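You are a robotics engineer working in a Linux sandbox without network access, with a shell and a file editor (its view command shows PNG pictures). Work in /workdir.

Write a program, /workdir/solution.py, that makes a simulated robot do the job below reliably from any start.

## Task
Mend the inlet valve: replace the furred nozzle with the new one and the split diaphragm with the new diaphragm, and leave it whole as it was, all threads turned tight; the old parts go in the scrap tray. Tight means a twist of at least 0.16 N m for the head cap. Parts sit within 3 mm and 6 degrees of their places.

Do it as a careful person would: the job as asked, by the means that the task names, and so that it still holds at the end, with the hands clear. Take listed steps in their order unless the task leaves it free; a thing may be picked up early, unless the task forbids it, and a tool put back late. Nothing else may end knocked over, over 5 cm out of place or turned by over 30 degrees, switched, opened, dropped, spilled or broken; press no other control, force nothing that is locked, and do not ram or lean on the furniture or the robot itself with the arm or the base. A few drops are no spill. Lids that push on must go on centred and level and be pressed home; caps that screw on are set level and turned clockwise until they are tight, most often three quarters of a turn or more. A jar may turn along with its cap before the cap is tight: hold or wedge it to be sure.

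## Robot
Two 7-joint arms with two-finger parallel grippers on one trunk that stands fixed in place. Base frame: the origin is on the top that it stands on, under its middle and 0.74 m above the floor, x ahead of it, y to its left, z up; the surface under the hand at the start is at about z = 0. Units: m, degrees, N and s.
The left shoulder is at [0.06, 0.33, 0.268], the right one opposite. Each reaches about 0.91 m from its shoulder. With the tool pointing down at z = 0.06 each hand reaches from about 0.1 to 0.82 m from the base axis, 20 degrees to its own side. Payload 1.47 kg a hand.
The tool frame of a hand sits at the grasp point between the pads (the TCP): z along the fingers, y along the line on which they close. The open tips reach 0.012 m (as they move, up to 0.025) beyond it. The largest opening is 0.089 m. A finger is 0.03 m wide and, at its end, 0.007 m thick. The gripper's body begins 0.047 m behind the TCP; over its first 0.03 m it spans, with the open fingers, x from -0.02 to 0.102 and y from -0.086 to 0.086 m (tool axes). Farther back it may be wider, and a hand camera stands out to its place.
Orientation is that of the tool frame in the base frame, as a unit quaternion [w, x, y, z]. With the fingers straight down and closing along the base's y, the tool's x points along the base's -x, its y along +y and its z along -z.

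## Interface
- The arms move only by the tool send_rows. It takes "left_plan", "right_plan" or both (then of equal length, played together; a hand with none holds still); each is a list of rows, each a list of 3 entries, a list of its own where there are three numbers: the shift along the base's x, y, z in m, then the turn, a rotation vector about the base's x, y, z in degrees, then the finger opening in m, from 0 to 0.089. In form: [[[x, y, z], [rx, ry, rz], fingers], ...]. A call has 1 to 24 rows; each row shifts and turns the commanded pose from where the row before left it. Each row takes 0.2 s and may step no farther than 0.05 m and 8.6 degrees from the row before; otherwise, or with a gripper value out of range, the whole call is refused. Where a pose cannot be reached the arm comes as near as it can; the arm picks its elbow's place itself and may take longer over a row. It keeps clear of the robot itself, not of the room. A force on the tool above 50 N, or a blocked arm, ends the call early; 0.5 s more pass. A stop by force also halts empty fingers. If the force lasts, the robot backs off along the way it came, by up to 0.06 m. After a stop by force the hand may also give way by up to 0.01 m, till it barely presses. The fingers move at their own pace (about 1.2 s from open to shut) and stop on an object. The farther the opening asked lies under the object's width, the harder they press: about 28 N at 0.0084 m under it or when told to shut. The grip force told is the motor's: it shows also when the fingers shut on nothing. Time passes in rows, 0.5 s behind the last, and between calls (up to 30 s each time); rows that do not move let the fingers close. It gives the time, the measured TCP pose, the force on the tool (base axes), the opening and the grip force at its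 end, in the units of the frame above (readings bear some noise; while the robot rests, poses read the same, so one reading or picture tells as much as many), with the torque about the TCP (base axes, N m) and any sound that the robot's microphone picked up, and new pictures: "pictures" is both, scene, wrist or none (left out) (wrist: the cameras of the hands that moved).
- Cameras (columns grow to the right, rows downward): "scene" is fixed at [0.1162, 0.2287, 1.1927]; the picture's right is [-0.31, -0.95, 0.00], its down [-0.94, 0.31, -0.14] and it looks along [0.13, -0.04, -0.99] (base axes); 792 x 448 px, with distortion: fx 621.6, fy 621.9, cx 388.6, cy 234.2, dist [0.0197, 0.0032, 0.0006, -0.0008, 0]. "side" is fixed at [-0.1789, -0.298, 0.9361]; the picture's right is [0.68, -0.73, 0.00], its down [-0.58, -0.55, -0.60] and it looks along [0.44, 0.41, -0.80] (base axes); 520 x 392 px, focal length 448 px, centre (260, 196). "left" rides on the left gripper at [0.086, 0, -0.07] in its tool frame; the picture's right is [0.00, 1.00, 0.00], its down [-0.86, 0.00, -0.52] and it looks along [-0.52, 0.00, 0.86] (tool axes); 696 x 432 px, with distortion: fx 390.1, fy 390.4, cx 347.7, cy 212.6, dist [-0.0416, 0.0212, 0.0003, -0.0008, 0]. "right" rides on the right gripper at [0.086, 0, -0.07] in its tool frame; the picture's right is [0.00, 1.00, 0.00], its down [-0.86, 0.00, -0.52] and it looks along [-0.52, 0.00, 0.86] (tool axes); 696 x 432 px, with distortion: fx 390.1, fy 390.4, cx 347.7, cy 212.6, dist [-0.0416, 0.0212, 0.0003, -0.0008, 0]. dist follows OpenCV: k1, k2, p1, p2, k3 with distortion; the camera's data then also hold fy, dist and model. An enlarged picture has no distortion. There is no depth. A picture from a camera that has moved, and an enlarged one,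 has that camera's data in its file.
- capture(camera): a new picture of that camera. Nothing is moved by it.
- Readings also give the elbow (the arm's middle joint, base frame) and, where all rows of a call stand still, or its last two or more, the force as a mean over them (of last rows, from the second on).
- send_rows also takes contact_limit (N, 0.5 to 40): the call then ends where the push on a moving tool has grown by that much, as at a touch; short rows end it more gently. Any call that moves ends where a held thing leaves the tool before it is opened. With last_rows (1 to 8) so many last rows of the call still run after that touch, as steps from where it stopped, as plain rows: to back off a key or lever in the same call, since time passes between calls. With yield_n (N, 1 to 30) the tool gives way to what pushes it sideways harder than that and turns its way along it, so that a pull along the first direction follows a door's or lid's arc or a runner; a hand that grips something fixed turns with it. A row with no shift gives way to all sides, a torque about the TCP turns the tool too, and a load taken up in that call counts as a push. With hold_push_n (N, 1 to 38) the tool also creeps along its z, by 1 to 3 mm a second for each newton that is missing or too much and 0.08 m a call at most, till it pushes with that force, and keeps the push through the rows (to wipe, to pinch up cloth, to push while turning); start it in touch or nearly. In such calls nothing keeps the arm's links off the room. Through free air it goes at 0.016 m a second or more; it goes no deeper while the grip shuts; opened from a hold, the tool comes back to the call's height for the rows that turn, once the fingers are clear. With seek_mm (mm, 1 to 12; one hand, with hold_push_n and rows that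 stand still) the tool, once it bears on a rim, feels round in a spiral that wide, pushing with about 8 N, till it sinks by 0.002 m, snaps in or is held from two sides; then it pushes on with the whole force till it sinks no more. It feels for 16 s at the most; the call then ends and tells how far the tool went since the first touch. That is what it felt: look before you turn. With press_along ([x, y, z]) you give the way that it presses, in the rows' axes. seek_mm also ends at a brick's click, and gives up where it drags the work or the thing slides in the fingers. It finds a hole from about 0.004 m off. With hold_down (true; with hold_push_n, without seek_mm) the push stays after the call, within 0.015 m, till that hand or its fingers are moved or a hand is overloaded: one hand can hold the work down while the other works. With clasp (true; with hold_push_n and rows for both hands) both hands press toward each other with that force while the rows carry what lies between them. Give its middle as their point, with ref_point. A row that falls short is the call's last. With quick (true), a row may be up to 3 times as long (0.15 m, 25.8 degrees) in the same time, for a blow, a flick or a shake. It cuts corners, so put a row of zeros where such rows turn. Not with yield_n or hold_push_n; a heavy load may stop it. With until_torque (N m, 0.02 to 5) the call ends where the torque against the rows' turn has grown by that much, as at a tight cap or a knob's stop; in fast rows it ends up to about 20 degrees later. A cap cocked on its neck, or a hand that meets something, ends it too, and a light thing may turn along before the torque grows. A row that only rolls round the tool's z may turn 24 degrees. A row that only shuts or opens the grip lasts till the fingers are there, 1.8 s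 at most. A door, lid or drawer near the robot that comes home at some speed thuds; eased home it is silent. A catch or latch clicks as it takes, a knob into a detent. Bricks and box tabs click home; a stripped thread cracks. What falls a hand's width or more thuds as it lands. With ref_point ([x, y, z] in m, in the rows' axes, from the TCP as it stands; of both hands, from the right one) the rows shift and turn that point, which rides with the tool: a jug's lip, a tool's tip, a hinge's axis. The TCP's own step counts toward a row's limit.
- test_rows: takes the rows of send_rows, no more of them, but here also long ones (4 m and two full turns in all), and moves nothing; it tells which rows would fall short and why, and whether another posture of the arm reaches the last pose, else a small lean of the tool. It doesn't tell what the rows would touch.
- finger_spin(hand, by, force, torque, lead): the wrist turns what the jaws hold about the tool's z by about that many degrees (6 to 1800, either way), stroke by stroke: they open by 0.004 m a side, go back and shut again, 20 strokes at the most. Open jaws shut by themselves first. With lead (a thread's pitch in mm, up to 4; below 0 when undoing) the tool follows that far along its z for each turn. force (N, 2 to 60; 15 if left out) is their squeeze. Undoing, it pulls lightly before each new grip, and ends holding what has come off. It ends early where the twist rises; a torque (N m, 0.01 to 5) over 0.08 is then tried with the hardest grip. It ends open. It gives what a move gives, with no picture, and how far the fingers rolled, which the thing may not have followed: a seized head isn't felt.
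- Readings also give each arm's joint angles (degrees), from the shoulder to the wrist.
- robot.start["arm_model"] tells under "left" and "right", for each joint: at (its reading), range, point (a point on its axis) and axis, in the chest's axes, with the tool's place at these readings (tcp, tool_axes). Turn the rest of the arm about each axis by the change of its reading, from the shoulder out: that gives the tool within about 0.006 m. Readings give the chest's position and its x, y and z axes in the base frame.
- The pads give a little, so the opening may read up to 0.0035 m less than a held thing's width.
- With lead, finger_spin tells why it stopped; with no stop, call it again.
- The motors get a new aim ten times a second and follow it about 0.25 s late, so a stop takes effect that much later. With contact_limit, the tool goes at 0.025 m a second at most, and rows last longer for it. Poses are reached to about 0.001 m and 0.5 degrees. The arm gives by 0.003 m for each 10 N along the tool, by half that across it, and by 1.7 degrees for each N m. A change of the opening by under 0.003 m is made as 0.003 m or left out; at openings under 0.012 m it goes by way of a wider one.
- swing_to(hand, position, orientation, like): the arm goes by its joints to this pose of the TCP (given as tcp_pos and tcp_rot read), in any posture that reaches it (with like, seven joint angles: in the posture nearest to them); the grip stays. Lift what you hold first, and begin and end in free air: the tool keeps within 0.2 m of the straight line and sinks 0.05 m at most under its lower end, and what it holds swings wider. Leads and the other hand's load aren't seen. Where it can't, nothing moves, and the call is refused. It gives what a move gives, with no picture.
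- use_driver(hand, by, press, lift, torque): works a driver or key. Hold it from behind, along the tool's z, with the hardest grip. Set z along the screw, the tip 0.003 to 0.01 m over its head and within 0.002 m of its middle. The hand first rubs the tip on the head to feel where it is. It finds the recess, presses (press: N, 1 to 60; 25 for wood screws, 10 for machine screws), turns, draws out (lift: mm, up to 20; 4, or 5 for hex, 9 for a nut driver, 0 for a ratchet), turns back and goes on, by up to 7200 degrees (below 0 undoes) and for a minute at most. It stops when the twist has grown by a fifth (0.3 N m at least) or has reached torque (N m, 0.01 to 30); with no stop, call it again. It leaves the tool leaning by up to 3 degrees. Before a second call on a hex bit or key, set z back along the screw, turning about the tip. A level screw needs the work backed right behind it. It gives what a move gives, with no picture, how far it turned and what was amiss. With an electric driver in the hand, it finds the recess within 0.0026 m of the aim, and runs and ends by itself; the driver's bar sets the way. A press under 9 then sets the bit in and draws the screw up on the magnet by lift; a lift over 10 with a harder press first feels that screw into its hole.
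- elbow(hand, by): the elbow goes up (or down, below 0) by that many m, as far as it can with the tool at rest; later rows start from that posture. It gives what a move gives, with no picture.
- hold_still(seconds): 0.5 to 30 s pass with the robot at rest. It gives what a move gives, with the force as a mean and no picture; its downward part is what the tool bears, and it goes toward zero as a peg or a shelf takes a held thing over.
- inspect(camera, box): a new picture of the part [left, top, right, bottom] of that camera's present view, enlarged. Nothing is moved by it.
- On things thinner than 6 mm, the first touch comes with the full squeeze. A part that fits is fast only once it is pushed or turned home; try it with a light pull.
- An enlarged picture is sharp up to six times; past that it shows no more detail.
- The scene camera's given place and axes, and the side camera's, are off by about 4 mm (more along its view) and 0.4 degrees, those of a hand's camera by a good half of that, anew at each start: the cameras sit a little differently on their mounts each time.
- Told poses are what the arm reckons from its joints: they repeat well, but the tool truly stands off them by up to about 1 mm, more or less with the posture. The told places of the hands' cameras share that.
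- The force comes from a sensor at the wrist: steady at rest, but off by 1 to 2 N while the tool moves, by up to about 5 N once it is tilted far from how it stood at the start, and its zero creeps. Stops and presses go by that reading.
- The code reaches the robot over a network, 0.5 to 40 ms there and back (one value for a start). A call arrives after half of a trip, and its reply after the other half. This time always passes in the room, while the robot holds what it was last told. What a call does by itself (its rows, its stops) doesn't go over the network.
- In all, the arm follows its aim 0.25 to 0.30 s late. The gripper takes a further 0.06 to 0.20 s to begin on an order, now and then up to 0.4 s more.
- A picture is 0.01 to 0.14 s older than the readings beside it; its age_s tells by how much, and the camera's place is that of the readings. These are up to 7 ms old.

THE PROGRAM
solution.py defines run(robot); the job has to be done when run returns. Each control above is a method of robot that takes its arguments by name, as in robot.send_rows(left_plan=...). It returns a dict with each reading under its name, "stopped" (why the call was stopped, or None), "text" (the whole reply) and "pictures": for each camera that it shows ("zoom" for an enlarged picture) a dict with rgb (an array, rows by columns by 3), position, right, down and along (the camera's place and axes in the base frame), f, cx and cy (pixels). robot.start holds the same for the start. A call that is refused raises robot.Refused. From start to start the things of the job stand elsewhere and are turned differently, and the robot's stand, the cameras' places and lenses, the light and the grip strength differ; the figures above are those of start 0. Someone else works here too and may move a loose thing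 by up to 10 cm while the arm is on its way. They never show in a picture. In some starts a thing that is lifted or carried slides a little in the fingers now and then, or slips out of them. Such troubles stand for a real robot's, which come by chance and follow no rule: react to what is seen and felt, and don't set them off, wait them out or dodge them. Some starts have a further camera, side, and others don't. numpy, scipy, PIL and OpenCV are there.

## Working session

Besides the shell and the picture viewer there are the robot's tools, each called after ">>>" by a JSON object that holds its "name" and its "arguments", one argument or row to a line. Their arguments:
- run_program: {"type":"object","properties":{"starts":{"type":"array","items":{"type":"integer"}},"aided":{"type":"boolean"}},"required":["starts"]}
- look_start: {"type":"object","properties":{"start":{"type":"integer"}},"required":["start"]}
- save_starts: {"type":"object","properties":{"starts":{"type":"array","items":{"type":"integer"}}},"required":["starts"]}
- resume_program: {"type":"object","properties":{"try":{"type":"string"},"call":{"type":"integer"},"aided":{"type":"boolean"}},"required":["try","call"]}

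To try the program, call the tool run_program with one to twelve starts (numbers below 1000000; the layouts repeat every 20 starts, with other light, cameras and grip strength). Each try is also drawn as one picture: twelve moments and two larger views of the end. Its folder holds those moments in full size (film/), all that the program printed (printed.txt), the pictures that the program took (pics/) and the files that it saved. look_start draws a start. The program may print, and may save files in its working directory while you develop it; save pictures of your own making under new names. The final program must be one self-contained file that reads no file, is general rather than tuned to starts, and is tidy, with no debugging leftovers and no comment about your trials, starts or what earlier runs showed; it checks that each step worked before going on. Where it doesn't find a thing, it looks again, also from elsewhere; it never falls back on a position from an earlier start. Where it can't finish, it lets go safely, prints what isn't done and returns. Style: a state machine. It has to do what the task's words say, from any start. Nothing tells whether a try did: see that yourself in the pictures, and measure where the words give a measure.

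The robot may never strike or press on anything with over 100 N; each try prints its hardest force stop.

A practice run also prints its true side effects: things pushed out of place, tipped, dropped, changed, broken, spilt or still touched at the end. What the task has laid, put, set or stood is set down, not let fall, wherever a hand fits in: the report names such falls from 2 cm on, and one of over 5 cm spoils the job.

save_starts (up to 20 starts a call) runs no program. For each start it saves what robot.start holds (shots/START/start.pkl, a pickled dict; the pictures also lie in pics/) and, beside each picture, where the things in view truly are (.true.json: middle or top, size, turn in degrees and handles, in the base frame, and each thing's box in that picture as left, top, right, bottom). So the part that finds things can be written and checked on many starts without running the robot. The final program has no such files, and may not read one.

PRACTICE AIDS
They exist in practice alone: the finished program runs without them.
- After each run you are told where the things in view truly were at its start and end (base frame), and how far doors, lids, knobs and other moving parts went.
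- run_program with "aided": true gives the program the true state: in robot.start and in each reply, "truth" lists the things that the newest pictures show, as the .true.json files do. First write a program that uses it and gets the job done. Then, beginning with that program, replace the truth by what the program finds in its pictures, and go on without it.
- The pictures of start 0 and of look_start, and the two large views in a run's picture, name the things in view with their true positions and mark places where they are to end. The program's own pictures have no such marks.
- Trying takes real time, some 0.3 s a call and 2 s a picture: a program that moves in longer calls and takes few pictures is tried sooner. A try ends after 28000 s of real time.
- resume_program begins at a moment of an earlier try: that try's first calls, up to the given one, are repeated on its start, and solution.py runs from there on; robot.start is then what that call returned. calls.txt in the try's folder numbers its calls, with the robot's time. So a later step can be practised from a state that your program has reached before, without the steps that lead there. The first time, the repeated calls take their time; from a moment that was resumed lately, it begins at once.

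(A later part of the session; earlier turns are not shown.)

```bash
cd /workdir; ls; wc -l src/*.py; cat src/p1_geometry.py
```

```text
dev
pics
runs
shots
solution.py
src
start0
  275 src/p1_geometry.py
  159 src/p2_models.py
  282 src/p3_vision.py
  212 src/p4_arm.py
  173 src/p5_plan.py
 1101 total
"""Mend the inlet valve: strip it, scrap the old nozzle and diaphragm, and build it up with the new ones.

The hand cameras are calibrated on the fingers. Every thing is found by its colour and then measured by
fitting the edges of its shape. Grips and paths are chosen for clearance. A state machine runs the steps,
checks each one and repeats it where it did not work.
"""
import copy
import itertools
from collections import Counter
from enum import Enum
from functools import cached_property, lru_cache
from typing import NamedTuple

import cv2
import numpy as np
from scipy.spatial.transform import Rotation

MM = 0.001
X, Y, Z = np.eye(3)


class Trouble(Exception):
    """A step did not work; it may be tried again."""


# ---------------------------------------------------------------------------------------------- poses

def shift(x=0.0, y=0.0, z=0.0):
    pose = np.eye(4)
    pose[:3, 3] = x, y, z
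    return pose


def turn(axis, degrees=1.0):
    """A turn about the origin, by the rotation vector axis * degrees."""
    pose = np.eye(4)
    pose[:3, :3] = cv2.Rodrigues(np.radians(np.asarray(axis, float) * degrees))[0]
    return pose


def inverse(pose):
    result = np.eye(4)
    result[:3, :3] = pose[:3, :3].T
    result[:3, 3] = -pose[:3, :3].T @ pose[:3, 3]
    return result


def apply(pose, points):
    return np.asarray(points) @ pose[:3, :3].T + pose[:3, 3]


def raised(pose, height):
    return shift(z=height) @ pose


def backed(pose, distance):
    """A tool's pose, drawn back along its fingers."""
    return pose @ shift(z=-distance)


def unit(vectors):
    vectors = np.asarray(vectors, float)
    return vectors / np.maximum(np.linalg.norm(vectors, axis=-1, keepdims=True), 1e-12)


def length(vector):
    return float(np.linalg.norm(vector))


def heading(vector):
    return float(np.degrees(np.arctan2(vector[1], vector[0])))


def wrapped(degrees):
    return (degrees + 180.0) % 360.0 - 180.0


def angle(a, b):
    return float(np.degrees(np.arccos(np.clip(unit(a) @ unit(b), -1.0, 1.0))))


def turn_between(start, end):
    """The rotation vector, in degrees and base axes, from one pose to another."""
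    return Rotation.from_matrix(end[:3, :3] @ start[:3, :3].T).as_rotvec(degrees=True)


def aligning(a, b):
    """The shortest turn that takes direction a to direction b."""
    axis = np.cross(a, b)
    if length(axis) < 1e-9:
        axis = np.cross(a, X if abs(a[0]) < 0.9 else Y)
    return turn(unit(axis), angle(a, b))


def placed(position, rotation):
    pose = rotation.copy()
    pose[:3, 3] = position
    return pose


def stepped(pose, step, spin):
    """The pose after a shift and a turn about its own origin, both in base axes."""
    return placed(pose[:3, 3] + step, turn(spin) @ pose)


def apart(a, b):
    return length(a[:3, 3] - b[:3, 3])


def line(start, end, step, degrees=8.0):
    """Evenly spaced poses after start, up to end."""
    way, spin = end[:3, 3] - start[:3, 3], turn_between(start, end)
    count = int(max(length(way) / step, length(spin) / degrees)) + 1
    return [stepped(start, way * k / count, spin * k / count) for k in range(1, count + 1)]


# --------------------------------------------------------------------------------------------- solids

class Solid:
    """A simple solid, centred in its own frame. Its sizes are given in mm and kept in m."""

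    def __init__(self, middle, half, frame, drawn):
        self.half = np.abs(half) * MM
        self.frame = (np.eye(4) if frame is None else frame) @ shift(*(np.asarray(middle) * MM))
        self.drawn = drawn

    def hides(self, points, eye):
        """Which of the points lie behind this solid, seen from the eye."""
        ray = eye - points
        ray[np.abs(ray) < 1e-9] = 1e-9
        a, b = (-self.half - points) / ray, (self.half - points) / ray
        enter = np.maximum(np.minimum(a, b).max(1), 0.0)
        leave = np.minimum(np.maximum(a, b).min(1), 1.0)
        hidden = leave > enter
        if hidden.any():
            along = enter[hidden, None] + (leave - enter)[hidden, None] * np.linspace(0.03, 0.97, 14)
            probes = points[hidden, None] + along[..., None] * ray[hidden, None]
            hidden[hidden] = (self.distance(probes) < -0.12 * MM).any(1)
        return hidden


class Box(Solid):
    """A box between the given limits, rounded by bevel. drawn names the axes along which it shows edges."""

    def __init__(self, x, y, z, bevel=0.0, frame=None, drawn="x y z"):
        limits = np.array([x, y, z], float)
        super().__init__(limits.mean(1), (limits[:, 1] - limits[:, 0]) / 2, frame, drawn)
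        self.bevel = bevel * MM

    def distance(self, points):
        out = np.abs(points) - (self.half - self.bevel)
        return np.linalg.norm(np.maximum(out, 0.0), axis=-1) + np.minimum(out.max(-1), 0.0) - self.bevel

    def hull(self):
        signs = np.array(list(itertools.product((-1, 1), repeat=3)))
        if not self.bevel:
            return signs * self.half
        return np.vstack([signs * (self.half - self.bevel * (1 - axis)) for axis in np.eye(3)])

    def skin(self, step):
        ticks = [np.linspace(-h, h, int(np.ceil(2 * h / step)) + 1) for h in self.half]
        grid = np.stack(np.meshgrid(*ticks), -1).reshape(-1, 3)
        grid = grid[(np.abs(grid) > self.half - 1e-9).any(1)]
        core = np.clip(grid, self.bevel - self.half, self.half - self.bevel)
        return core + unit(grid - core) * self.bevel

    def edges(self, eye, step):
        """Points and tangents of the lines that may show as edges from the eye."""
        core = self.half - self.bevel
        for k, signs in itertools.product(range(3), itertools.product((-1, 1), repeat=2)):
            across = [(k + 1) % 3, (k + 2) % 3]
            facing = np.array(signs) * eye[across] > self.half[across]
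            if "xyz"[k] not in self.drawn or not facing.any() or (facing.all() and self.bevel > 1.2 * MM):
                continue
            corner, outward = np.zeros(3), np.zeros(3)
            corner[across], outward[across] = signs * core[across], signs
            normal = unit(outward if facing.all() else np.cross(np.eye(3)[k], eye - corner))
            along = np.linspace(-0.9, 0.9, int(2 * core[k] / step) + 2) * core[k]
            points = corner + normal * np.sign(normal @ outward) * self.bevel + np.outer(along, np.eye(3)[k])
            yield points, np.tile(np.eye(3)[k], (len(points), 1))


class Round(Solid):
    """A cylinder, cone or tube about z. Radius and bore are numbers, or pairs for its foot and its top."""

    def __init__(self, radius, z, bore=0.0, at=(0, 0), frame=None, drawn="foot side top"):
        self.radius, self.bore = np.broadcast_to(radius, 2) * MM, np.broadcast_to(bore, 2) * MM
        widest = np.max(radius)
        super().__init__([*at, np.mean(z)], [widest, widest, (z[1] - z[0]) / 2], frame, drawn)

    def distance(self, points):
        reach, z = np.hypot(points[..., 0], points[..., 1]), points[..., 2]
        ends = (-self.half[2], self.half[2])
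        side = reach - np.interp(z, ends, self.radius)
        if self.bore.any():
            side = np.maximum(side, np.interp(z, ends, self.bore) - reach)
        end = np.abs(z) - self.half[2]
        return np.hypot(np.maximum(side, 0.0), np.maximum(end, 0.0)) + np.minimum(np.maximum(side, end), 0.0)

    @staticmethod
    def circle(radius, z, count):
        a = np.arange(count) * 2 * np.pi / count
        return np.stack([radius * np.cos(a), radius * np.sin(a), np.full(count, z)], 1)

    def hull(self):
        return np.vstack([self.circle(r, s * self.half[2], 20) for r, s in zip(self.radius, (-1, 1))])

    def skin(self, step):
        height = self.half[2]
        levels = np.linspace(-height, height, int(np.ceil(2 * height / step)) + 1)
        rings = [(np.interp(z, (-height, height), self.radius), z) for z in levels]
        for outer, inner, z in zip(self.radius, self.bore, (-height, height)):
            rings += [(r, z) for r in np.arange(inner, outer - step / 2, step)]
        return np.vstack([self.circle(r, z, int(2 * np.pi * r / step) + 4) for r, z in rings])

    def edges(self, eye, step):
        """Points and tangents of the rims, and of the two lines where the side turns away from the eye."""
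        height = self.half[2]
        for outer, inner, z, end in zip(self.radius, self.bore, (-height, height), ("foot", "top")):
            for radius in (outer, inner):
                if end in self.drawn and radius > 0:
                    points = self.circle(radius, z, int(2 * np.pi * radius / step) + 8)
                    yield points, unit(np.cross(Z, points))
        seen = self.radius.mean() + (self.radius[1] - self.radius[0]) * eye[2] / (2 * height)
        if "side" in self.drawn and abs(seen) < np.hypot(*eye[:2]) and height > step / 2:
            for side in (-1, 1):
                a = np.arctan2(eye[1], eye[0]) + side * np.arccos(seen / np.hypot(*eye[:2]))
                foot, top = (np.array([r * np.cos(a), r * np.sin(a), z])
                             for r, z in zip(self.radius, (-height, height)))
                points = foot + np.outer(np.linspace(0.1, 0.9, int(2 * height / step) + 1), top - foot)
                yield points, np.tile(unit(top - foot), (len(points), 1))


class Shape:
    """A rigid thing made of solids. A scene is a list of (shape, pose) pairs."""

    def __init__(self, *solids):
        self.solids = solids
        self.hulls = [apply(solid.frame, solid.hull()) for solid in solids]
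        self.corners = np.vstack(self.hulls)
        self.low, self.high = self.corners.min(0), self.corners.max(0)
        self.middle, self.size = (self.low + self.high) / 2, self.high - self.low
        self._skins = {}

    def at(self, pose):
        """Its solids, moved by the pose."""
        solids = [copy.copy(solid) for solid in self.solids]
        for solid in solids:
            solid.frame = pose @ solid.frame
        return solids

    def skin(self, step):
        """Points all over the surface."""
        if step not in self._skins:
            self._skins[step] = np.vstack([apply(solid.frame, solid.skin(step)) for solid in self.solids])
        return self._skins[step]

    def edges(self, eye, step):
        points, tangents = [np.empty((0, 3))], [np.empty((0, 3))]
        for solid in self.solids:
            for line, along in solid.edges(apply(inverse(solid.frame), eye), step):
                points.append(apply(solid.frame, line))
                tangents.append(along @ solid.frame[:3, :3].T)
        return np.vstack(points), np.vstack(tangents)


def hidden(points, eye, scene):
    """Which of the points something in the scene hides from the eye."""
    result = np.zeros(len(points), bool)
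    for shape, pose in scene:
        for solid in shape.solids:
            back = inverse(pose @ solid.frame)
            result |= solid.hides(apply(back, points), apply(back, eye))
    return result
```

```bash
cd /workdir; cat src/p2_models.py
```

```text
# --------------------------------------------------------------------------------------------- models
# The valve's frame lies on the table under the cap's axis, with the float towards -y.
# A loose part's frame lies at its foot, with z along its axis.

FORK = Shape(
    Box((-9.3, 9.3), (-68, -52), (79, 169)),
    Box((-9.4, -4.4), (-68, -52), (169, 184), bevel=0.8),
    Box((4.4, 9.4), (-68, -52), (169, 184), bevel=0.8),
    Box((-9, 9), (-72, -48), (163, 173), drawn=""))
BODY = Shape(
    Round(19.5, (90, 110), drawn=""),
    Round(21, (110, 122), drawn="side top"),
    Round(12.3, (122, 125.5), bore=6.3, drawn="top"))
BASE = Shape(
    Box((-45, 45), (-218, 50), (0, 6)),
    Round(21, (6, 8), drawn="top"),
    Round(19, (8, 24), drawn=""),
    Round(11, (24, 90), drawn="side"),
    Box((-5, 5), (0, 37), (50, 108), drawn=""),
    Box((-4, 4), (-52, 0), (72, 96), drawn=""),
    Round(8, (6, 105), at=(0, -155), drawn="side"),
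    Box((-21, 21), (-190, -120), (105, 110)))
NOZZLE = Shape(
    Round(6, (0, 12), drawn="foot side"),
    Round(8, (12, 23)),
    Round((8, 3.5), (23, 27), bore=1.5, drawn="side top"))
RING = Shape(
    Round(19.2, (0, 19), bore=13),
    Round(19.5, (19, 22), bore=16.5, drawn="side top"))
DIAPHRAGM = Shape(
    Round(16, (0, 3)),
    Round(6, (3, 13)))
CAP = Shape(
    Round(24.6, (0, 34)),
    Round((24.6, 22.5), (34, 36.5), drawn="top"),
    Round(11, (36.5, 48)),
    Round(3.5, (48, 58)))
PIN = Shape(
    Round(6.5, (0, 15)),
    Round(2.5, (15, 37), drawn="foot side"),
    Round((2.5, 1.25), (37, 42), drawn="side top"))
FLOAT = Box((-38.5, 55), (-27, 27), (0, 53), bevel=10)
FLOAT_ARM = Shape(
    FLOAT,
    Box((-153, 19.5), (-3.8, 3.8), (63, 72.8), bevel=0.5),
    Box((-95, -79), (-3.8, 3.8), (60, 74.2), bevel=0.5),
    Box((1, 15), (-3.5, 3.5), (53, 63), drawn=""))
TRAY = Shape(
    Box((-75, 75), (-55, 55), (0, 4), drawn=""),
    *(Box((-75, 75), (side * 52, side * 55), (0, 30), drawn="x") for side in (-1, 1)),
    *(Box((side * 72, side * 75), (-55, 55), (0, 30), drawn="y") for side in (-1, 1)))
BLOCK = Shape(Box((-55, 55), (-30, 30), (0, 18)))
LEAFLET = Shape(
    Box((-210, 210), (-96, 96), (0, 2), drawn="x y"),
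    Box((-210, 210), (0, 2), (0, 297), frame=shift(y=-96 * MM) @ turn(X, -27)),
    Box((-142, 142), (-20, 96), (0, 130), drawn=""))
ROBOT = Shape(
    Round(52, (0, 95)),
    Box((-110, 75), (-26, 26), (90, 112)),
    Box((-28, 15), (-20, 20), (0, 700), frame=shift(z=0.11) @ turn(Y, -12)),
    *(Round(radius, z, at=(60, side * 330)) for side in (-1, 1) for radius, z in ((65, (0, 12)), (52, (12, 330)))))
PALM = Shape(
    Box((-24, 24), (-50, 50), (-75, -47)),
    Box((-38, 38), (-48, 48), (-150, -75)),
    Box((-58, -30), (-25, 25), (-112, -73)),
    Box((68, 104), (-16, 16), (-90, -52)),
    Box((30, 86), (-6, 6), (-125, -75)),
    Round(45, (-290, -150)))


def fingertip(opening):
    """How far the fingertips reach beyond the TCP."""
    return np.interp(opening / MM, (0, 13, 20, 30, 40, 55, 70, 89),
                     (23.8, 25.0, 24.8, 24.6, 23.8, 21.7, 18.3, 11.1)) * MM


@lru_cache(maxsize=None)
def fingers(opening):
    """Both fingers in the tool's frame: pad, backing plate, rib, hinge and links."""
    gap, tip = opening / 2 / MM, fingertip(opening) / MM
    return Shape(*(Box((-half, half), (side * inner, side * outer), z, drawn=drawn)
                   for side in (-1, 1) for half, inner, outer, z, drawn in (
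        (15, gap, gap + 2, (tip - 39, tip - 1), "x z"),
        (16, gap + 2, gap + 7, (tip - 40, tip), "x z"),
        (10, gap + 7, gap + 13, (tip - 40, tip - 11), ""),
        (12, gap + 2, gap + 21, (tip - 55, tip - 35), ""),
        (10, gap + 2, 50 + 0.82 * gap, (-75, tip - 48), ""))))


class Seat(NamedTuple):
    """A part's place in the valve, in the valve's frame."""
    pose: np.ndarray
    depth: float                  # how far the part goes in
    host: Shape                   # what shows where the seat is
    mouth: tuple                  # the middle of the seat's opening
    way: np.ndarray = Z           # the direction in which the part comes out
    sight: tuple = (0.015, 0.0)   # the tool's x and y at which the mouth shows past the held part


NOZZLE_POSE, RING_POSE, DIAPHRAGM_POSE, CAP_POSE = (shift(z=z * MM) for z in (113, 122, 141, 112.4))
FLOAT_POSE = shift(0, -0.147, 0.110) @ turn(Z, -90)
PIN_POSE = shift(-0.0245, -0.06, 0.177) @ turn(Y, 90)
CAP_TRAVEL, CAP_LEAD = 10 * MM, 2.5 * MM

NOZZLE_SEAT = Seat(NOZZLE_POSE, 12 * MM, BODY, (0, 0, 0.125))
RING_SEAT = Seat(RING_POSE, 18 * MM, Shape(*BODY.solids, *NOZZLE.at(NOZZLE_POSE)), (0, 0, 0.125))
DIAPHRAGM_SEAT = Seat(DIAPHRAGM_POSE, 3 * MM, Shape(*RING.at(RING_POSE)), (0, 0, 0.144))
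CAP_SEAT = Seat(raised(CAP_POSE, CAP_TRAVEL), 32 * MM,
                Shape(*BODY.solids, *RING.at(RING_POSE), *DIAPHRAGM.at(DIAPHRAGM_POSE)), (0, 0, 0.144))
FLOAT_SEAT = Seat(FLOAT_POSE, 14 * MM, FORK, (0, -0.06, 0.18), sight=(0.06, 0.03))
PIN_SEAT = Seat(PIN_POSE, 27 * MM, Shape(*FORK.solids, *FLOAT_ARM.at(FLOAT_POSE)[1:]), (0, -0.06, 0.18), way=-X)
STAND = Shape(*BASE.solids, *BODY.solids, *FORK.solids)
WHOLE_VALVE = Shape(*STAND.solids, *CAP.at(CAP_POSE), *FLOAT_ARM.at(FLOAT_POSE), *PIN.at(PIN_POSE))


class Thing:
    """Something on the table, and where it is believed to be.

    colour is that of its patch, which is the whole shape unless given. outline is a solid whose top is
    looked for while the thing stands upright.
    """

    def __init__(self, name, shape, colour, outline=None, patch=None):
        self.name, self.shape, self.colour, self.outline = name, shape, colour, outline
        self.patch = patch or shape
        self.pose = None

    @property
    def middle(self):
        return apply(self.pose, self.shape.middle)


class Part(Thing):
    """A loose part of the valve. The fingers close along its y on a width, between two heights; all in mm."""

    def __init__(self, name, shape, colour, seat, width, between, enough, avoid=None, is_round=True, **looks):
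        super().__init__(name, shape, colour, **looks)
        self.seat, self.is_round, self.avoid = seat, is_round, avoid
        self.width, self.between, self.enough = width * MM, np.array(between) * MM, enough * MM
        self.opening, self.squeeze = self.width + 13 * MM, max(self.width - 10 * MM, 3 * MM)
        self.fitted = False       # whether it is in its seat
        self.measured = False     # whether its pose is good enough to plan a grip on

    def alike(self, pose):
        """All poses in which it looks the same as in this one."""
        if not self.is_round:
            return pose[None]
        axis = pose[:3, 2]
        level = unit(np.cross(Z, axis) if 1 < angle(axis, Z) < 179 else np.cross(axis, X))
        pose = pose.copy()
        pose[:3, :2] = np.column_stack([np.cross(level, axis), level])
        return np.array([pose @ turn(Z, spin) for spin in range(0, 360, 15)])

    def resting(self, tilt):
        """Its pose on the table, with its middle over the origin, when tipped about y by that much."""
        pose = turn(Y, tilt) @ shift(*-self.shape.middle)
        return raised(pose, -apply(pose, self.shape.corners)[:, 2].min())
```

```bash
cd /workdir; cat src/p3_vision.py
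```

```text
# --------------------------------------------------------------------------------------------- vision

# Limits of redness, blueness and lightness. The first two are log ratios to green, less those of the table.
COLOURS = {
    "table": ((-0.045, 0.045), (-0.08, 0.06), (3.5, 9.0)),
    "wood": ((0.01, 0.12), (-0.25, -0.03), (3.5, 9.0)),
    "brown": ((0.06, 0.35), (-0.2, 0.15), (2.8, 5.1)),
    "red": ((0.3, 9.0), (-0.12, 0.4), (0.0, 9.0)),
    "orange": ((0.25, 9.0), (-9.0, -0.08), (0.0, 9.0)),
    "blue": ((-9.0, -0.22), (0.28, 9.0), (0.0, 9.0)),
    "pale": ((-0.16, 0.0), (0.045, 0.3), (3.4, 9.0)),
    "white": ((-0.16, 0.0), (0.09, 0.3), (4.3, 9.0)),
    "black": ((-0.2, 0.03), (0.08, 0.4), (0.0, 4.45))}
FAINT_EDGE = 0.012


def sample(image, pixels):
    """The image's values at an array of pixels with two or three dimensions."""
    grid = np.asarray(pixels, np.float32)
    if grid.ndim == 2:
        return sample(image, grid[:, None])[:, 0]
    return cv2.remap(image, grid, None, cv2.INTER_LINEAR)


def tones(rgb):
    """Redness, blueness and lightness of each pixel."""
    level = np.log(cv2.blur(rgb.astype(np.float32), (3, 3)) + 8)
    return np.dstack([level[..., 0] - level[..., 1], level[..., 2] - level[..., 1], level.mean(2)])


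def edge_map(rgb):
    """Thin edges: for each pixel its strength, 0 to 1, times the cosine and sine of twice its direction."""
    level = cv2.GaussianBlur(np.log(rgb.astype(np.float32) + 30), (0, 0), 1.1)
    dx, dy = cv2.Sobel(level, -1, 1, 0, scale=1 / 8), cv2.Sobel(level, -1, 0, 1, scale=1 / 8)
    double = np.dstack([(dx * dx - dy * dy).mean(2), (2 * dx * dy).mean(2)])
    power = np.hypot(double[..., 0], double[..., 1])
    across = np.arctan2(double[..., 1], double[..., 0]) / 2
    step = np.dstack([np.cos(across), np.sin(across)])
    grid = np.dstack(np.meshgrid(np.arange(rgb.shape[1]), np.arange(rgb.shape[0])))
    ridge = (power >= sample(power, grid + step)) & (power > sample(power, grid - step))
    return double * (ridge / (power + FAINT_EDGE ** 2))[..., None]


def doubled(normals):
    return np.column_stack([2 * normals[:, 0] ** 2 - 1, 2 * normals[:, 0] * normals[:, 1]])


class View:
    """A picture and the pose of its camera. screen is what of the robot stands in the way, and tint is the
    redness and blueness of the table in this camera."""

    def __init__(self, picture, pose=None, screen=(), tint=(0.0, 0.0)):
        self.rgb, self.screen, self.tint = picture["rgb"], list(screen), tint
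        told = np.column_stack([picture[key] for key in ("right", "down", "along", "position")])
        self.pose = np.vstack([told, [0, 0, 0, 1]]) if pose is None else pose
        self.eye = self.pose[:3, 3]
        self.focal = np.array([picture["f"], picture.get("fy", picture["f"])], float)
        self.centre = np.array([picture["cx"], picture["cy"]], float)
        self.dist = np.array(picture.get("dist", np.zeros(5)), float)
        self.size = np.array(self.rgb.shape[1::-1])

    def project(self, points):
        local = apply(inverse(self.pose), points)
        x, y = (local[..., k] / np.maximum(local[..., 2], MM) for k in (0, 1))
        k1, k2, p1, p2, k3 = self.dist
        r2 = np.minimum(x * x + y * y, 1.5)
        scale = 1 + r2 * (k1 + r2 * (k2 + r2 * k3)) + np.clip(2 * p1 * y + 2 * p2 * x, -0.1, 0.1)
        return np.stack([x * scale + p2 * r2, y * scale + p1 * r2], -1) * self.focal + self.centre

    def on_level(self, pixels, height):
        """Where the rays through the pixels meet the level plane at that height."""
        lens = np.array([[self.focal[0], 0, self.centre[0]], [0, self.focal[1], self.centre[1]], Z])
        flat = cv2.undistortPoints(np.asarray(pixels, float).reshape(-1, 1, 2), lens, self.dist)[:, 0]
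        rays = np.column_stack([flat, np.ones(len(flat))]) @ self.pose[:3, :3].T
        return self.eye + rays * ((height - self.eye[2]) / np.minimum(rays[:, 2:], -0.02))

    def scale(self, point):
        """Pixels to the metre at a point."""
        return self.focal[0] / max((point - self.eye) @ self.pose[:3, 2], 0.03)

    def frames(self, points):
        pixels = self.project(points)
        return ((pixels > 3) & (pixels < self.size - 4)).all(-1)

    def shows(self, points, scene=()):
        seen = self.frames(points)
        seen[seen] = ~hidden(points[seen], self.eye, self.screen + list(scene))
        return seen

    @cached_property
    def edges(self):
        return edge_map(self.rgb)

    @cached_property
    def tones(self):
        return tones(self.rgb)

    @cached_property
    def unscreened(self):
        return ~self.silhouette(self.screen, grow=4)

    def coloured(self, colour):
        low, high = np.array(COLOURS[colour]).T + (*self.tint, 0.0)
        return cv2.inRange(self.tones, low, high) > 0

    def silhouette(self, scene, grow=0):
        mask = np.zeros(self.size[::-1], np.uint8)
        for shape, pose in scene:
            for hull in shape.hulls:
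                points = apply(pose, hull)
                points = points[(points - self.eye) @ self.pose[:3, 2] > 5 * MM]
                if len(points) > 2:
                    pixels = np.clip(self.project(points), -8000, 8000).round().astype(np.int32)
                    cv2.fillConvexPoly(mask, cv2.convexHull(pixels), 1)
        return cv2.dilate(mask, np.ones((2 * grow + 1,) * 2, np.uint8)) > 0

    def filling(self, shape, pose, colour, scene=()):
        """The part of the shape's visible surface that has the colour, or None where too little shows."""
        points = apply(pose, shape.skin(length(shape.size) / 25))
        points = points[self.shows(points, [(shape, pose), *scene])]
        if len(points) < 12:
            return None
        return float(sample(self.coloured(colour).astype(np.float32), self.project(points)).mean())

    def blobs(self, colour, ignored):
        """The pixels of each patch of that colour."""
        mask = self.coloured(colour) & self.unscreened & ~self.silhouette(ignored, grow=3)
        mask = cv2.morphologyEx(mask.astype(np.uint8), cv2.MORPH_OPEN, np.ones((3, 3), np.uint8))
        count, labels = cv2.connectedComponents(cv2.morphologyEx(mask, cv2.MORPH_CLOSE, np.ones((3, 3), np.uint8)))
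        return [np.argwhere(labels == label)[:, ::-1] for label in range(1, count)]


class Trace:
    """The visible edges of a shape in one view, and how they move there along six freedoms."""

    def __init__(self, view, shape, pose, scene, freedoms):
        self.view = view
        middle = apply(pose, shape.middle)
        self.window = max(1.0, 0.15 * MM * view.scale(middle))
        step = max(4 / view.scale(middle), length(shape.size) / 90)
        points, tangents = shape.edges(apply(inverse(pose), view.eye), step)
        points, tangents = apply(pose, points), tangents @ pose[:3, :3].T
        own = ~hidden(points, view.eye, [(shape, pose)])
        seen = own & view.shows(points, scene)
        self.count, self.share = int(seen.sum()), seen.sum() / max(own.sum(), 1)
        points, tangents = points[seen], tangents[seen]
        self.pixels = view.project(points)
        along = unit(view.project(points + 0.1 * MM * tangents) - self.pixels)
        self.normals = np.column_stack([-along[:, 1], along[:, 0]])
        self.double = doubled(self.normals)
        self.motion = np.stack([(view.project(apply(freedoms(0.01 * step), points)) - self.pixels) * 100
                                for step in np.eye(6)], -1)
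        self.slope = np.einsum("ni,nik->nk", self.normals, self.motion)

    def agreement(self, edges, pixels):
        """How strong an edge of the right direction lies at each of an (edge point, place) array of pixels."""
        found = sample(edges, pixels)
        along = np.einsum("nmi,ni->nm", found, self.double)
        return np.maximum(2 * along - np.hypot(found[..., 0], found[..., 1]), 0.0)

    def profile(self, reach):
        offsets = np.arange(-np.ceil(reach), np.ceil(reach) + 1)
        pixels = self.pixels[:, None] + offsets[:, None] * self.normals[:, None]
        return offsets, self.agreement(self.view.edges, pixels)


class Fit:
    """Fits a shape to the edges in some views, starting from a rough pose.

    slack is how far that pose may be off: three shifts in mm and three turns in degrees, along the axes
    of the given frame. Afterwards pose is the result, share the part of the shape's edges that could be
    seen, and support the part of those that the pictures show.
    """

    def __init__(self, shape, pose, views, slack, scene=(), frame=None):
        self.shape, self.views, self.scene = shape, views, list(scene)
        self.pose, self.slack, self.offset = pose, np.array(slack, float), np.zeros(6)
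        self.axes = np.eye(3) if frame is None else frame[:3, :3]
        self.share = self.support = 0.0
        window = self.search()
        for window in (window, window / 2, 1.0):
            self.refine(window)
        self.judge()

    def freedoms(self, step):
        middle, step = apply(self.pose, self.shape.middle), step * self.slack
        return shift(*(middle + self.axes @ step[:3] * MM)) @ turn(self.axes @ step[3:]) @ shift(*-middle)

    def traces(self):
        traces = [Trace(view, self.shape, self.pose, self.scene, self.freedoms) for view in self.views]
        return [trace for trace in traces if trace.count >= 8]

    def move(self, step):
        self.pose = self.freedoms(step) @ self.pose
        self.offset = self.offset + step

    def search(self):
        """Tries a grid of poses on blurred edges and takes the best. Gives the grid's step in pixels."""
        traces = self.traces()
        if not traces:
            return 1.0
        slope = np.vstack([trace.slope for trace in traces])
        _, travel, directions = np.linalg.svd(slope / np.sqrt(len(slope)), full_matrices=False)
        step = 1.5
        while np.prod(2 * np.round(travel / step) + 1) > 2500:
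            step *= 1.15
        ticks = [np.arange(-n, n + 1) * step / max(t, step) for t, n in zip(travel, np.round(travel / step))]
        grid = np.stack(np.meshgrid(*ticks), -1).reshape(-1, 6) @ directions
        score = np.zeros(len(grid))
        for trace in traces:
            blurred = cv2.GaussianBlur(trace.view.edges, (0, 0), step)
            pixels = trace.pixels[:, None] + np.einsum("nik,mk->nmi", trace.motion, grid)
            score += np.minimum(trace.agreement(blurred, pixels), 0.4 / step).sum(0)
        self.move(grid[np.argmax(score * np.exp(-0.06 * (grid ** 2).sum(1)))])
        return 1.5 * step

    def refine(self, widest):
        """Least squares, each edge point drawn to the edges in a window that narrows."""
        traces = self.traces()
        profiles = [trace.profile(3 * max(widest, trace.window) + 2) for trace in traces]
        step = np.zeros(6)
        for narrowing in np.geomspace(1.0, 0.5, 8):
            matrix, pull = 4 * np.eye(6), -4 * self.offset
            for trace, (offsets, strength) in zip(traces, profiles):
                window = max(widest * narrowing, trace.window)
                near = strength * np.exp(-0.5 * ((offsets - (trace.slope @ step)[:, None]) / window) ** 2)
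                mass = near.sum(1) + 1e-9
                weight = mass / (mass + 0.3) * min(1.0, 120 / trace.count) / window ** 2
                matrix += trace.slope.T @ (trace.slope * weight[:, None])
                pull += trace.slope.T @ (weight * (near @ offsets) / mass)
            step = np.linalg.solve(matrix, pull)
        self.move(step)

    def judge(self):
        traces = self.traces()
        if traces:
            found = [trace.profile(1.5 * trace.window)[1].sum(1) > 0.3 for trace in traces]
            self.support = float(np.concatenate(found).mean())
            self.share = float(max(trace.share for trace in traces))


CELL = 3 * MM
PLAN = np.dstack(np.meshgrid(np.arange(-0.05, 0.85, CELL), np.arange(-0.7, 0.75, CELL)))


def on_plan(view, image, height):
    """An image from a view redrawn on the table's plan, as if all that it shows lay at that height."""
    return sample(image, view.project(np.dstack([PLAN, np.full(PLAN.shape[:2], height)])))


def upright_places(outline, views, count):
    """The likeliest poses on the table for a thing with this outline, a solid whose top is looked for."""
    height = outline.frame[2, 3] + outline.half[2]
    edges, cover = 0.0, 0.0
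    for view in views:
        known = cv2.erode(on_plan(view, view.unscreened.astype(np.float32), height), np.ones((5, 5))) > 0.99
        edges = edges + edge_map(on_plan(view, view.rgb, height)) * known[..., None]
        cover = cover + known
    edges = cv2.GaussianBlur((edges / np.sqrt(np.maximum(cover, 1))[..., None]).astype(np.float32), (0, 0), 1.2)
    points, tangents = Shape(outline).edges(outline.frame[:3, 3] + Z, CELL)
    top = (points[:, 2] > height - 0.5 * MM) & (np.abs(tangents[:, 2]) < 0.5)
    points, tangents = points[top] - outline.frame[:3, 3], tangents[top]
    reach = int(length(outline.half) / CELL) + 2
    yaws = [0.0] if isinstance(outline, Round) else np.arange(0, 180, np.degrees(2.5 / reach))
    best, best_yaw = np.zeros(PLAN.shape[:2], np.float32), np.zeros(PLAN.shape[:2])
    for yaw in yaws:
        spin = turn(Z, yaw)
        columns, rows = (apply(spin, points)[:, :2] / CELL + reach).round().astype(int).T
        kernel = np.zeros((2 * reach + 1, 2 * reach + 1, 2), np.float32)
        kernel[rows, columns] = -doubled(apply(spin, tangents))
        score = sum(cv2.filter2D(edges[..., k], -1, kernel[..., k], borderType=cv2.BORDER_CONSTANT) for k in (0, 1))
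        best_yaw[score > best] = yaw
        best = np.maximum(best, score)
    places = []
    for _ in range(count):
        cell = np.unravel_index(np.argmax(best), best.shape)
        best[np.linalg.norm(PLAN - PLAN[cell], axis=2) < 0.02] = 0
        places += [shift(*PLAN[cell]) @ turn(Z, best_yaw[cell] + flip) @ shift(*-outline.frame[:2, 3])
                   for flip in ((0,) if len(yaws) == 1 else (0, 180))]
    return places
```

```bash
cd /workdir; cat src/p4_arm.py
```

```text
# ----------------------------------------------------------------------------------------------- arms

WIDE_OPEN = 0.089


class Arm:
    """The kinematics of one arm, with the elbow up.

    Its polar coordinates are the azimuth, radius and height of the TCP about the shoulder, the spin of the
    tool, which is 0 with the camera outwards, and two numbers for the tool's lean.
    """

    def __init__(self, start, side, tool):
        model = start["arm_model"][side]
        chest = np.array(start["chest axes"]).T
        self.points = np.array(model["point"]) @ chest.T + start["chest position"]
        self.axes = unit(np.array(model["axis"]) @ chest.T)
        self.at, self.limits, self.tool = np.array(model["at"]), np.array(model["range"]), tool
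        self.base = self.points[0, :2]
        self.inward = -np.sign(self.base[1])

    def polar(self, poses):
        offset, x, z = poses[..., :2, 3] - self.base, poses[..., :3, 0], poses[..., :3, 2]
        levelled = x[..., :2] + z[..., :2] * x[..., 2:] / np.maximum(1 - z[..., 2:], 1e-6)
        azimuth, spin, towards = (np.degrees(np.arctan2(v[..., 1], v[..., 0])) for v in (offset, levelled, z))
        lean, towards = np.degrees(np.arccos(np.clip(-z[..., 2], -1, 1))), np.radians(towards - azimuth)
        return np.stack([azimuth, np.linalg.norm(offset, axis=-1), poses[..., 2, 3], wrapped(spin - azimuth),
                         lean * np.sin(towards), -lean * np.cos(towards)], -1)

    def pose(self, azimuth, radius, height, spin=0.0, *lean):
        return (shift(*self.base, height) @ turn(Z, azimuth) @ shift(radius) @ turn([*(lean or (0, 0)), 0])
                @ turn(Z, spin) @ turn(X, 180))

    def sweep(self, start, end, step):
        """Poses after start, up to end, along a line in polar coordinates."""
        a, b = self.polar(start), self.polar(end)
        count = 1
        while True:
            poses = [self.pose(*(a + (b - a) * k / count)) for k in range(count + 1)]
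            excess = max(max(apart(p, q) / step, length(turn_between(p, q)) / 8) for p, q in zip(poses, poses[1:]))
            if excess <= 1 and np.abs(b - a).max() < 30 * count:
                return poses[1:]
            count = max(int(count * excess), count) + 1

    def awkwardness(self, poses):
        """A first guess at how badly each of the poses suits the arm."""
        _, radius, _, spin, *lean = self.polar(poses).T
        lean, spin = np.hypot(*lean), np.abs(spin)
        cost = ((lean / 40) ** 2 + spin / 900 + np.maximum(spin - 115, 0) / 40
                + 15 * np.maximum(0.24 - radius, 0) + 10 * np.maximum(radius - 0.6, 0))
        return np.where((lean > 66) | (spin > 152) | (radius < 0.13) | (radius > 0.82), np.inf, cost)

    def chain(self, joints):
        """The tool's pose, and a point and the axis of each joint."""
        pose, points, axes = np.eye(4), [], []
        for point, axis, change in zip(self.points, self.axes, joints - self.at):
            points.append(apply(pose, point))
            axes.append(pose[:3, :3] @ axis)
            pose = pose @ shift(*point) @ turn(axis, change) @ shift(*-point)
        return pose @ self.tool, np.array(points), np.array(axes)

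    def solve(self, pose):
        """Joint angles well within their limits that give the pose, or None."""
        azimuth, _, _, spin, _, _ = self.polar(pose)
        joints = np.array([azimuth * self.inward, 0, 0, 90, 0, 90, -spin * self.inward])
        for _ in range(40):
            tool, points, axes = self.chain(joints)
            error = np.concatenate([pose[:3, 3] - tool[:3, 3], 0.3 * np.radians(turn_between(tool, pose))])
            if length(error) < 0.5 * MM:
                return joints if (np.abs(joints - self.limits.mean(1)) < np.ptp(self.limits, axis=1) / 2 - 12).all() else None
            slope = np.hstack([np.cross(axes, tool[:3, 3] - points), 0.3 * axes]).T
            slope[:, 2] = 0
            step = np.degrees(slope.T @ np.linalg.solve(slope @ slope.T + 1e-4 * np.eye(6), error))
            joints = joints + step * min(1.0, 25 / np.abs(step).max())
        return None

    def wrist(self, joints):
        """Points along the middle of the forearm's outer half and of the wrist."""
        points = self.chain(joints)[1]
        return np.vstack([np.linspace(points[3], points[5], 9)[4:], (points[5] + points[6]) / 2])


class Hand:
    """One arm's gripper, force sensor and camera. aim is the commanded pose, and pose the measured one."""

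    def __init__(self, robot, side):
        self.robot, self.side = robot, side
        self.note(robot.start)
        self.arm = Arm(robot.start, side, self.pose)
        self.aim, self.opening = self.pose, WIDE_OPEN
        self.lens = robot.start["pictures"][side]
        self.mount = inverse(self.pose) @ View(self.lens).pose
        self.tint = (0.0, 0.0)
        self.load = self.hold = None      # the part in the fingers, and its pose in the tool's frame
        self.home = self.arm.pose(-55 * self.arm.inward, 0.33, 0.40)

    def note(self, reply):
        w, x, y, z = reply[self.side + "_tcp_rot"]
        self.pose = shift(*reply[self.side + "_tcp_pos"])
        self.pose[:3, :3] = Rotation.from_quat([x, y, z, w]).as_matrix()
        self.width = reply[self.side + "_grip_width"]
        self.force, self.torque = np.array(reply[self.side + "_ft_force"]), np.array(reply[self.side + "_torque"])
        self.settled = False

    def settle(self):
        if not self.settled:
            self.note(self.robot.hold_still(seconds=0.5))
            self.settled = True

    def rows(self, path):
        """Rows through the poses, and the aim that they leave after the robot's rounding."""
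        rows, aim = [], self.aim
        for pose in path:
            step, spin = np.round(pose[:3, 3] - aim[:3, 3], 4), np.round(turn_between(aim, pose), 1)
            rows.append([step.tolist(), spin.tolist(), round(float(self.opening), 4)])
            aim = stepped(aim, step, spin)
        return {self.side + "_plan": rows}, aim

    def can_follow(self, path):
        picks = np.linspace(0, len(path) - 1, min(len(path), 24)).round().astype(int)
        reply = self.robot.test_rows(**self.rows([path[k] for k in picks])[0])
        return not any("would fall short" in key for key in reply)

    def follow(self, path, **limits):
        """Goes through the poses, one a row. Tells whether something stopped it."""
        for first in range(0, len(path), 24):
            plan, self.aim = self.rows(path[first:first + 24])
            reply = self.robot.send_rows(**plan, **limits)
            self.note(reply)
            if reply["stopped"]:
                self.aim = self.pose
            self.check_load()
            if reply["stopped"]:
                return True
        return False

    def go(self, path, **limits):
        """Follows a path through free air."""
        if self.follow(path, **limits):
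            raise Trouble(f"the {self.side} hand met something on its way")
        for _ in range(3):
            if apart(self.pose, path[-1]) < 1.5 * MM and length(turn_between(self.pose, path[-1])) < 1.0:
                return
            if self.settled:
                self.aim = self.pose
                self.follow(line(self.aim, path[-1], 0.01), contact_limit=10)
            self.settle()
        if apart(self.pose, path[-1]) > 4 * MM or length(turn_between(self.pose, path[-1])) > 2.5:
            self.aim = self.pose
            raise Trouble(f"the {self.side} hand fell short of its goal")

    def go_straight(self, goal, step=0.02, **limits):
        self.go(line(self.aim, goal, step), **limits)

    def feel(self, goal, force, step=MM):
        """Creeps towards the goal. Tells whether it touched something on the way."""
        return self.follow(line(self.aim, goal, step), contact_limit=force)

    def swing_home(self):
        """Takes the home pose by the joints, so that the posture is known too."""
        x, y, z, w = Rotation.from_matrix(self.home[:3, :3]).as_quat().tolist()
        self.note(self.robot.swing_to(hand=self.side, position=self.home[:3, 3].tolist(), orientation=[w, x, y, z],
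                                      like=self.arm.solve(self.home).tolist()))
        self.aim = self.home if apart(self.pose, self.home) < 3 * MM else self.pose

    def grip(self, opening):
        self.opening = opening
        self.follow([self.aim])

    def open(self, opening):
        self.load = self.hold = None
        self.grip(opening)

    def close_on(self, part):
        self.grip(part.squeeze)
        if abs(self.width - part.width + 0.5 * MM) > 3.2 * MM:
            self.open(part.opening)
            raise Trouble(f"the fingers did not close on the {part.name}")

    def check_load(self):
        if self.load and self.width < self.load.width - 4.5 * MM:
            part, part.pose, part.measured = self.load, self.pose @ self.hold, False
            self.load = self.hold = None
            raise Trouble(f"the {part.name} slipped out of the fingers")

    def look(self, point=None, radius=None, past_load=True):
        """A view from the hand's camera, enlarged round the point if one is given."""
        self.settle()
        camera, screen = self.pose @ self.mount, [(fingers(round(self.width, 4)), self.pose)]
        if self.load and past_load:
            screen.append((self.load.shape, self.pose @ self.hold))
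        if point is not None:
            whole = View(self.lens, camera)
            half = np.clip(radius * whole.scale(point), 42, None) * whole.size / whole.size[1]
            if half[1] < 0.4 * whole.size[1]:
                middle = np.clip(whole.project(point), half, whole.size - half - 1)
                box = np.concatenate([middle - half, middle + half]).round().astype(int).tolist()
                return View(self.robot.inspect(camera=self.side, box=box)["pictures"]["zoom"], camera, screen, self.tint)
        return View(self.robot.capture(camera=self.side)["pictures"][self.side], camera, screen, self.tint)

    def calibrate(self, views):
        """Corrects the camera's mount by where the fingers show, and learns the table's tint."""
        seen = [View({**self.lens, "rgb": view.rgb}, self.mount) for view in views]
        fit = Fit(fingers(round(self.width, 4)), np.eye(4), seen, (10, 10, 10, 0.3, 0.3, 0.3))
        if fit.support < 0.55:
            raise Trouble(f"the {self.side} camera does not show its fingers")
        correction = inverse(self.mount) @ inverse(fit.pose) @ self.mount
        self.mount = self.mount @ correction
        self.tint = np.median(np.vstack([view.tones[view.unscreened] for view in views]), 0)[:2]
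        return [View({**self.lens, "rgb": view.rgb}, view.pose @ correction, view.screen, self.tint) for view in views]
```

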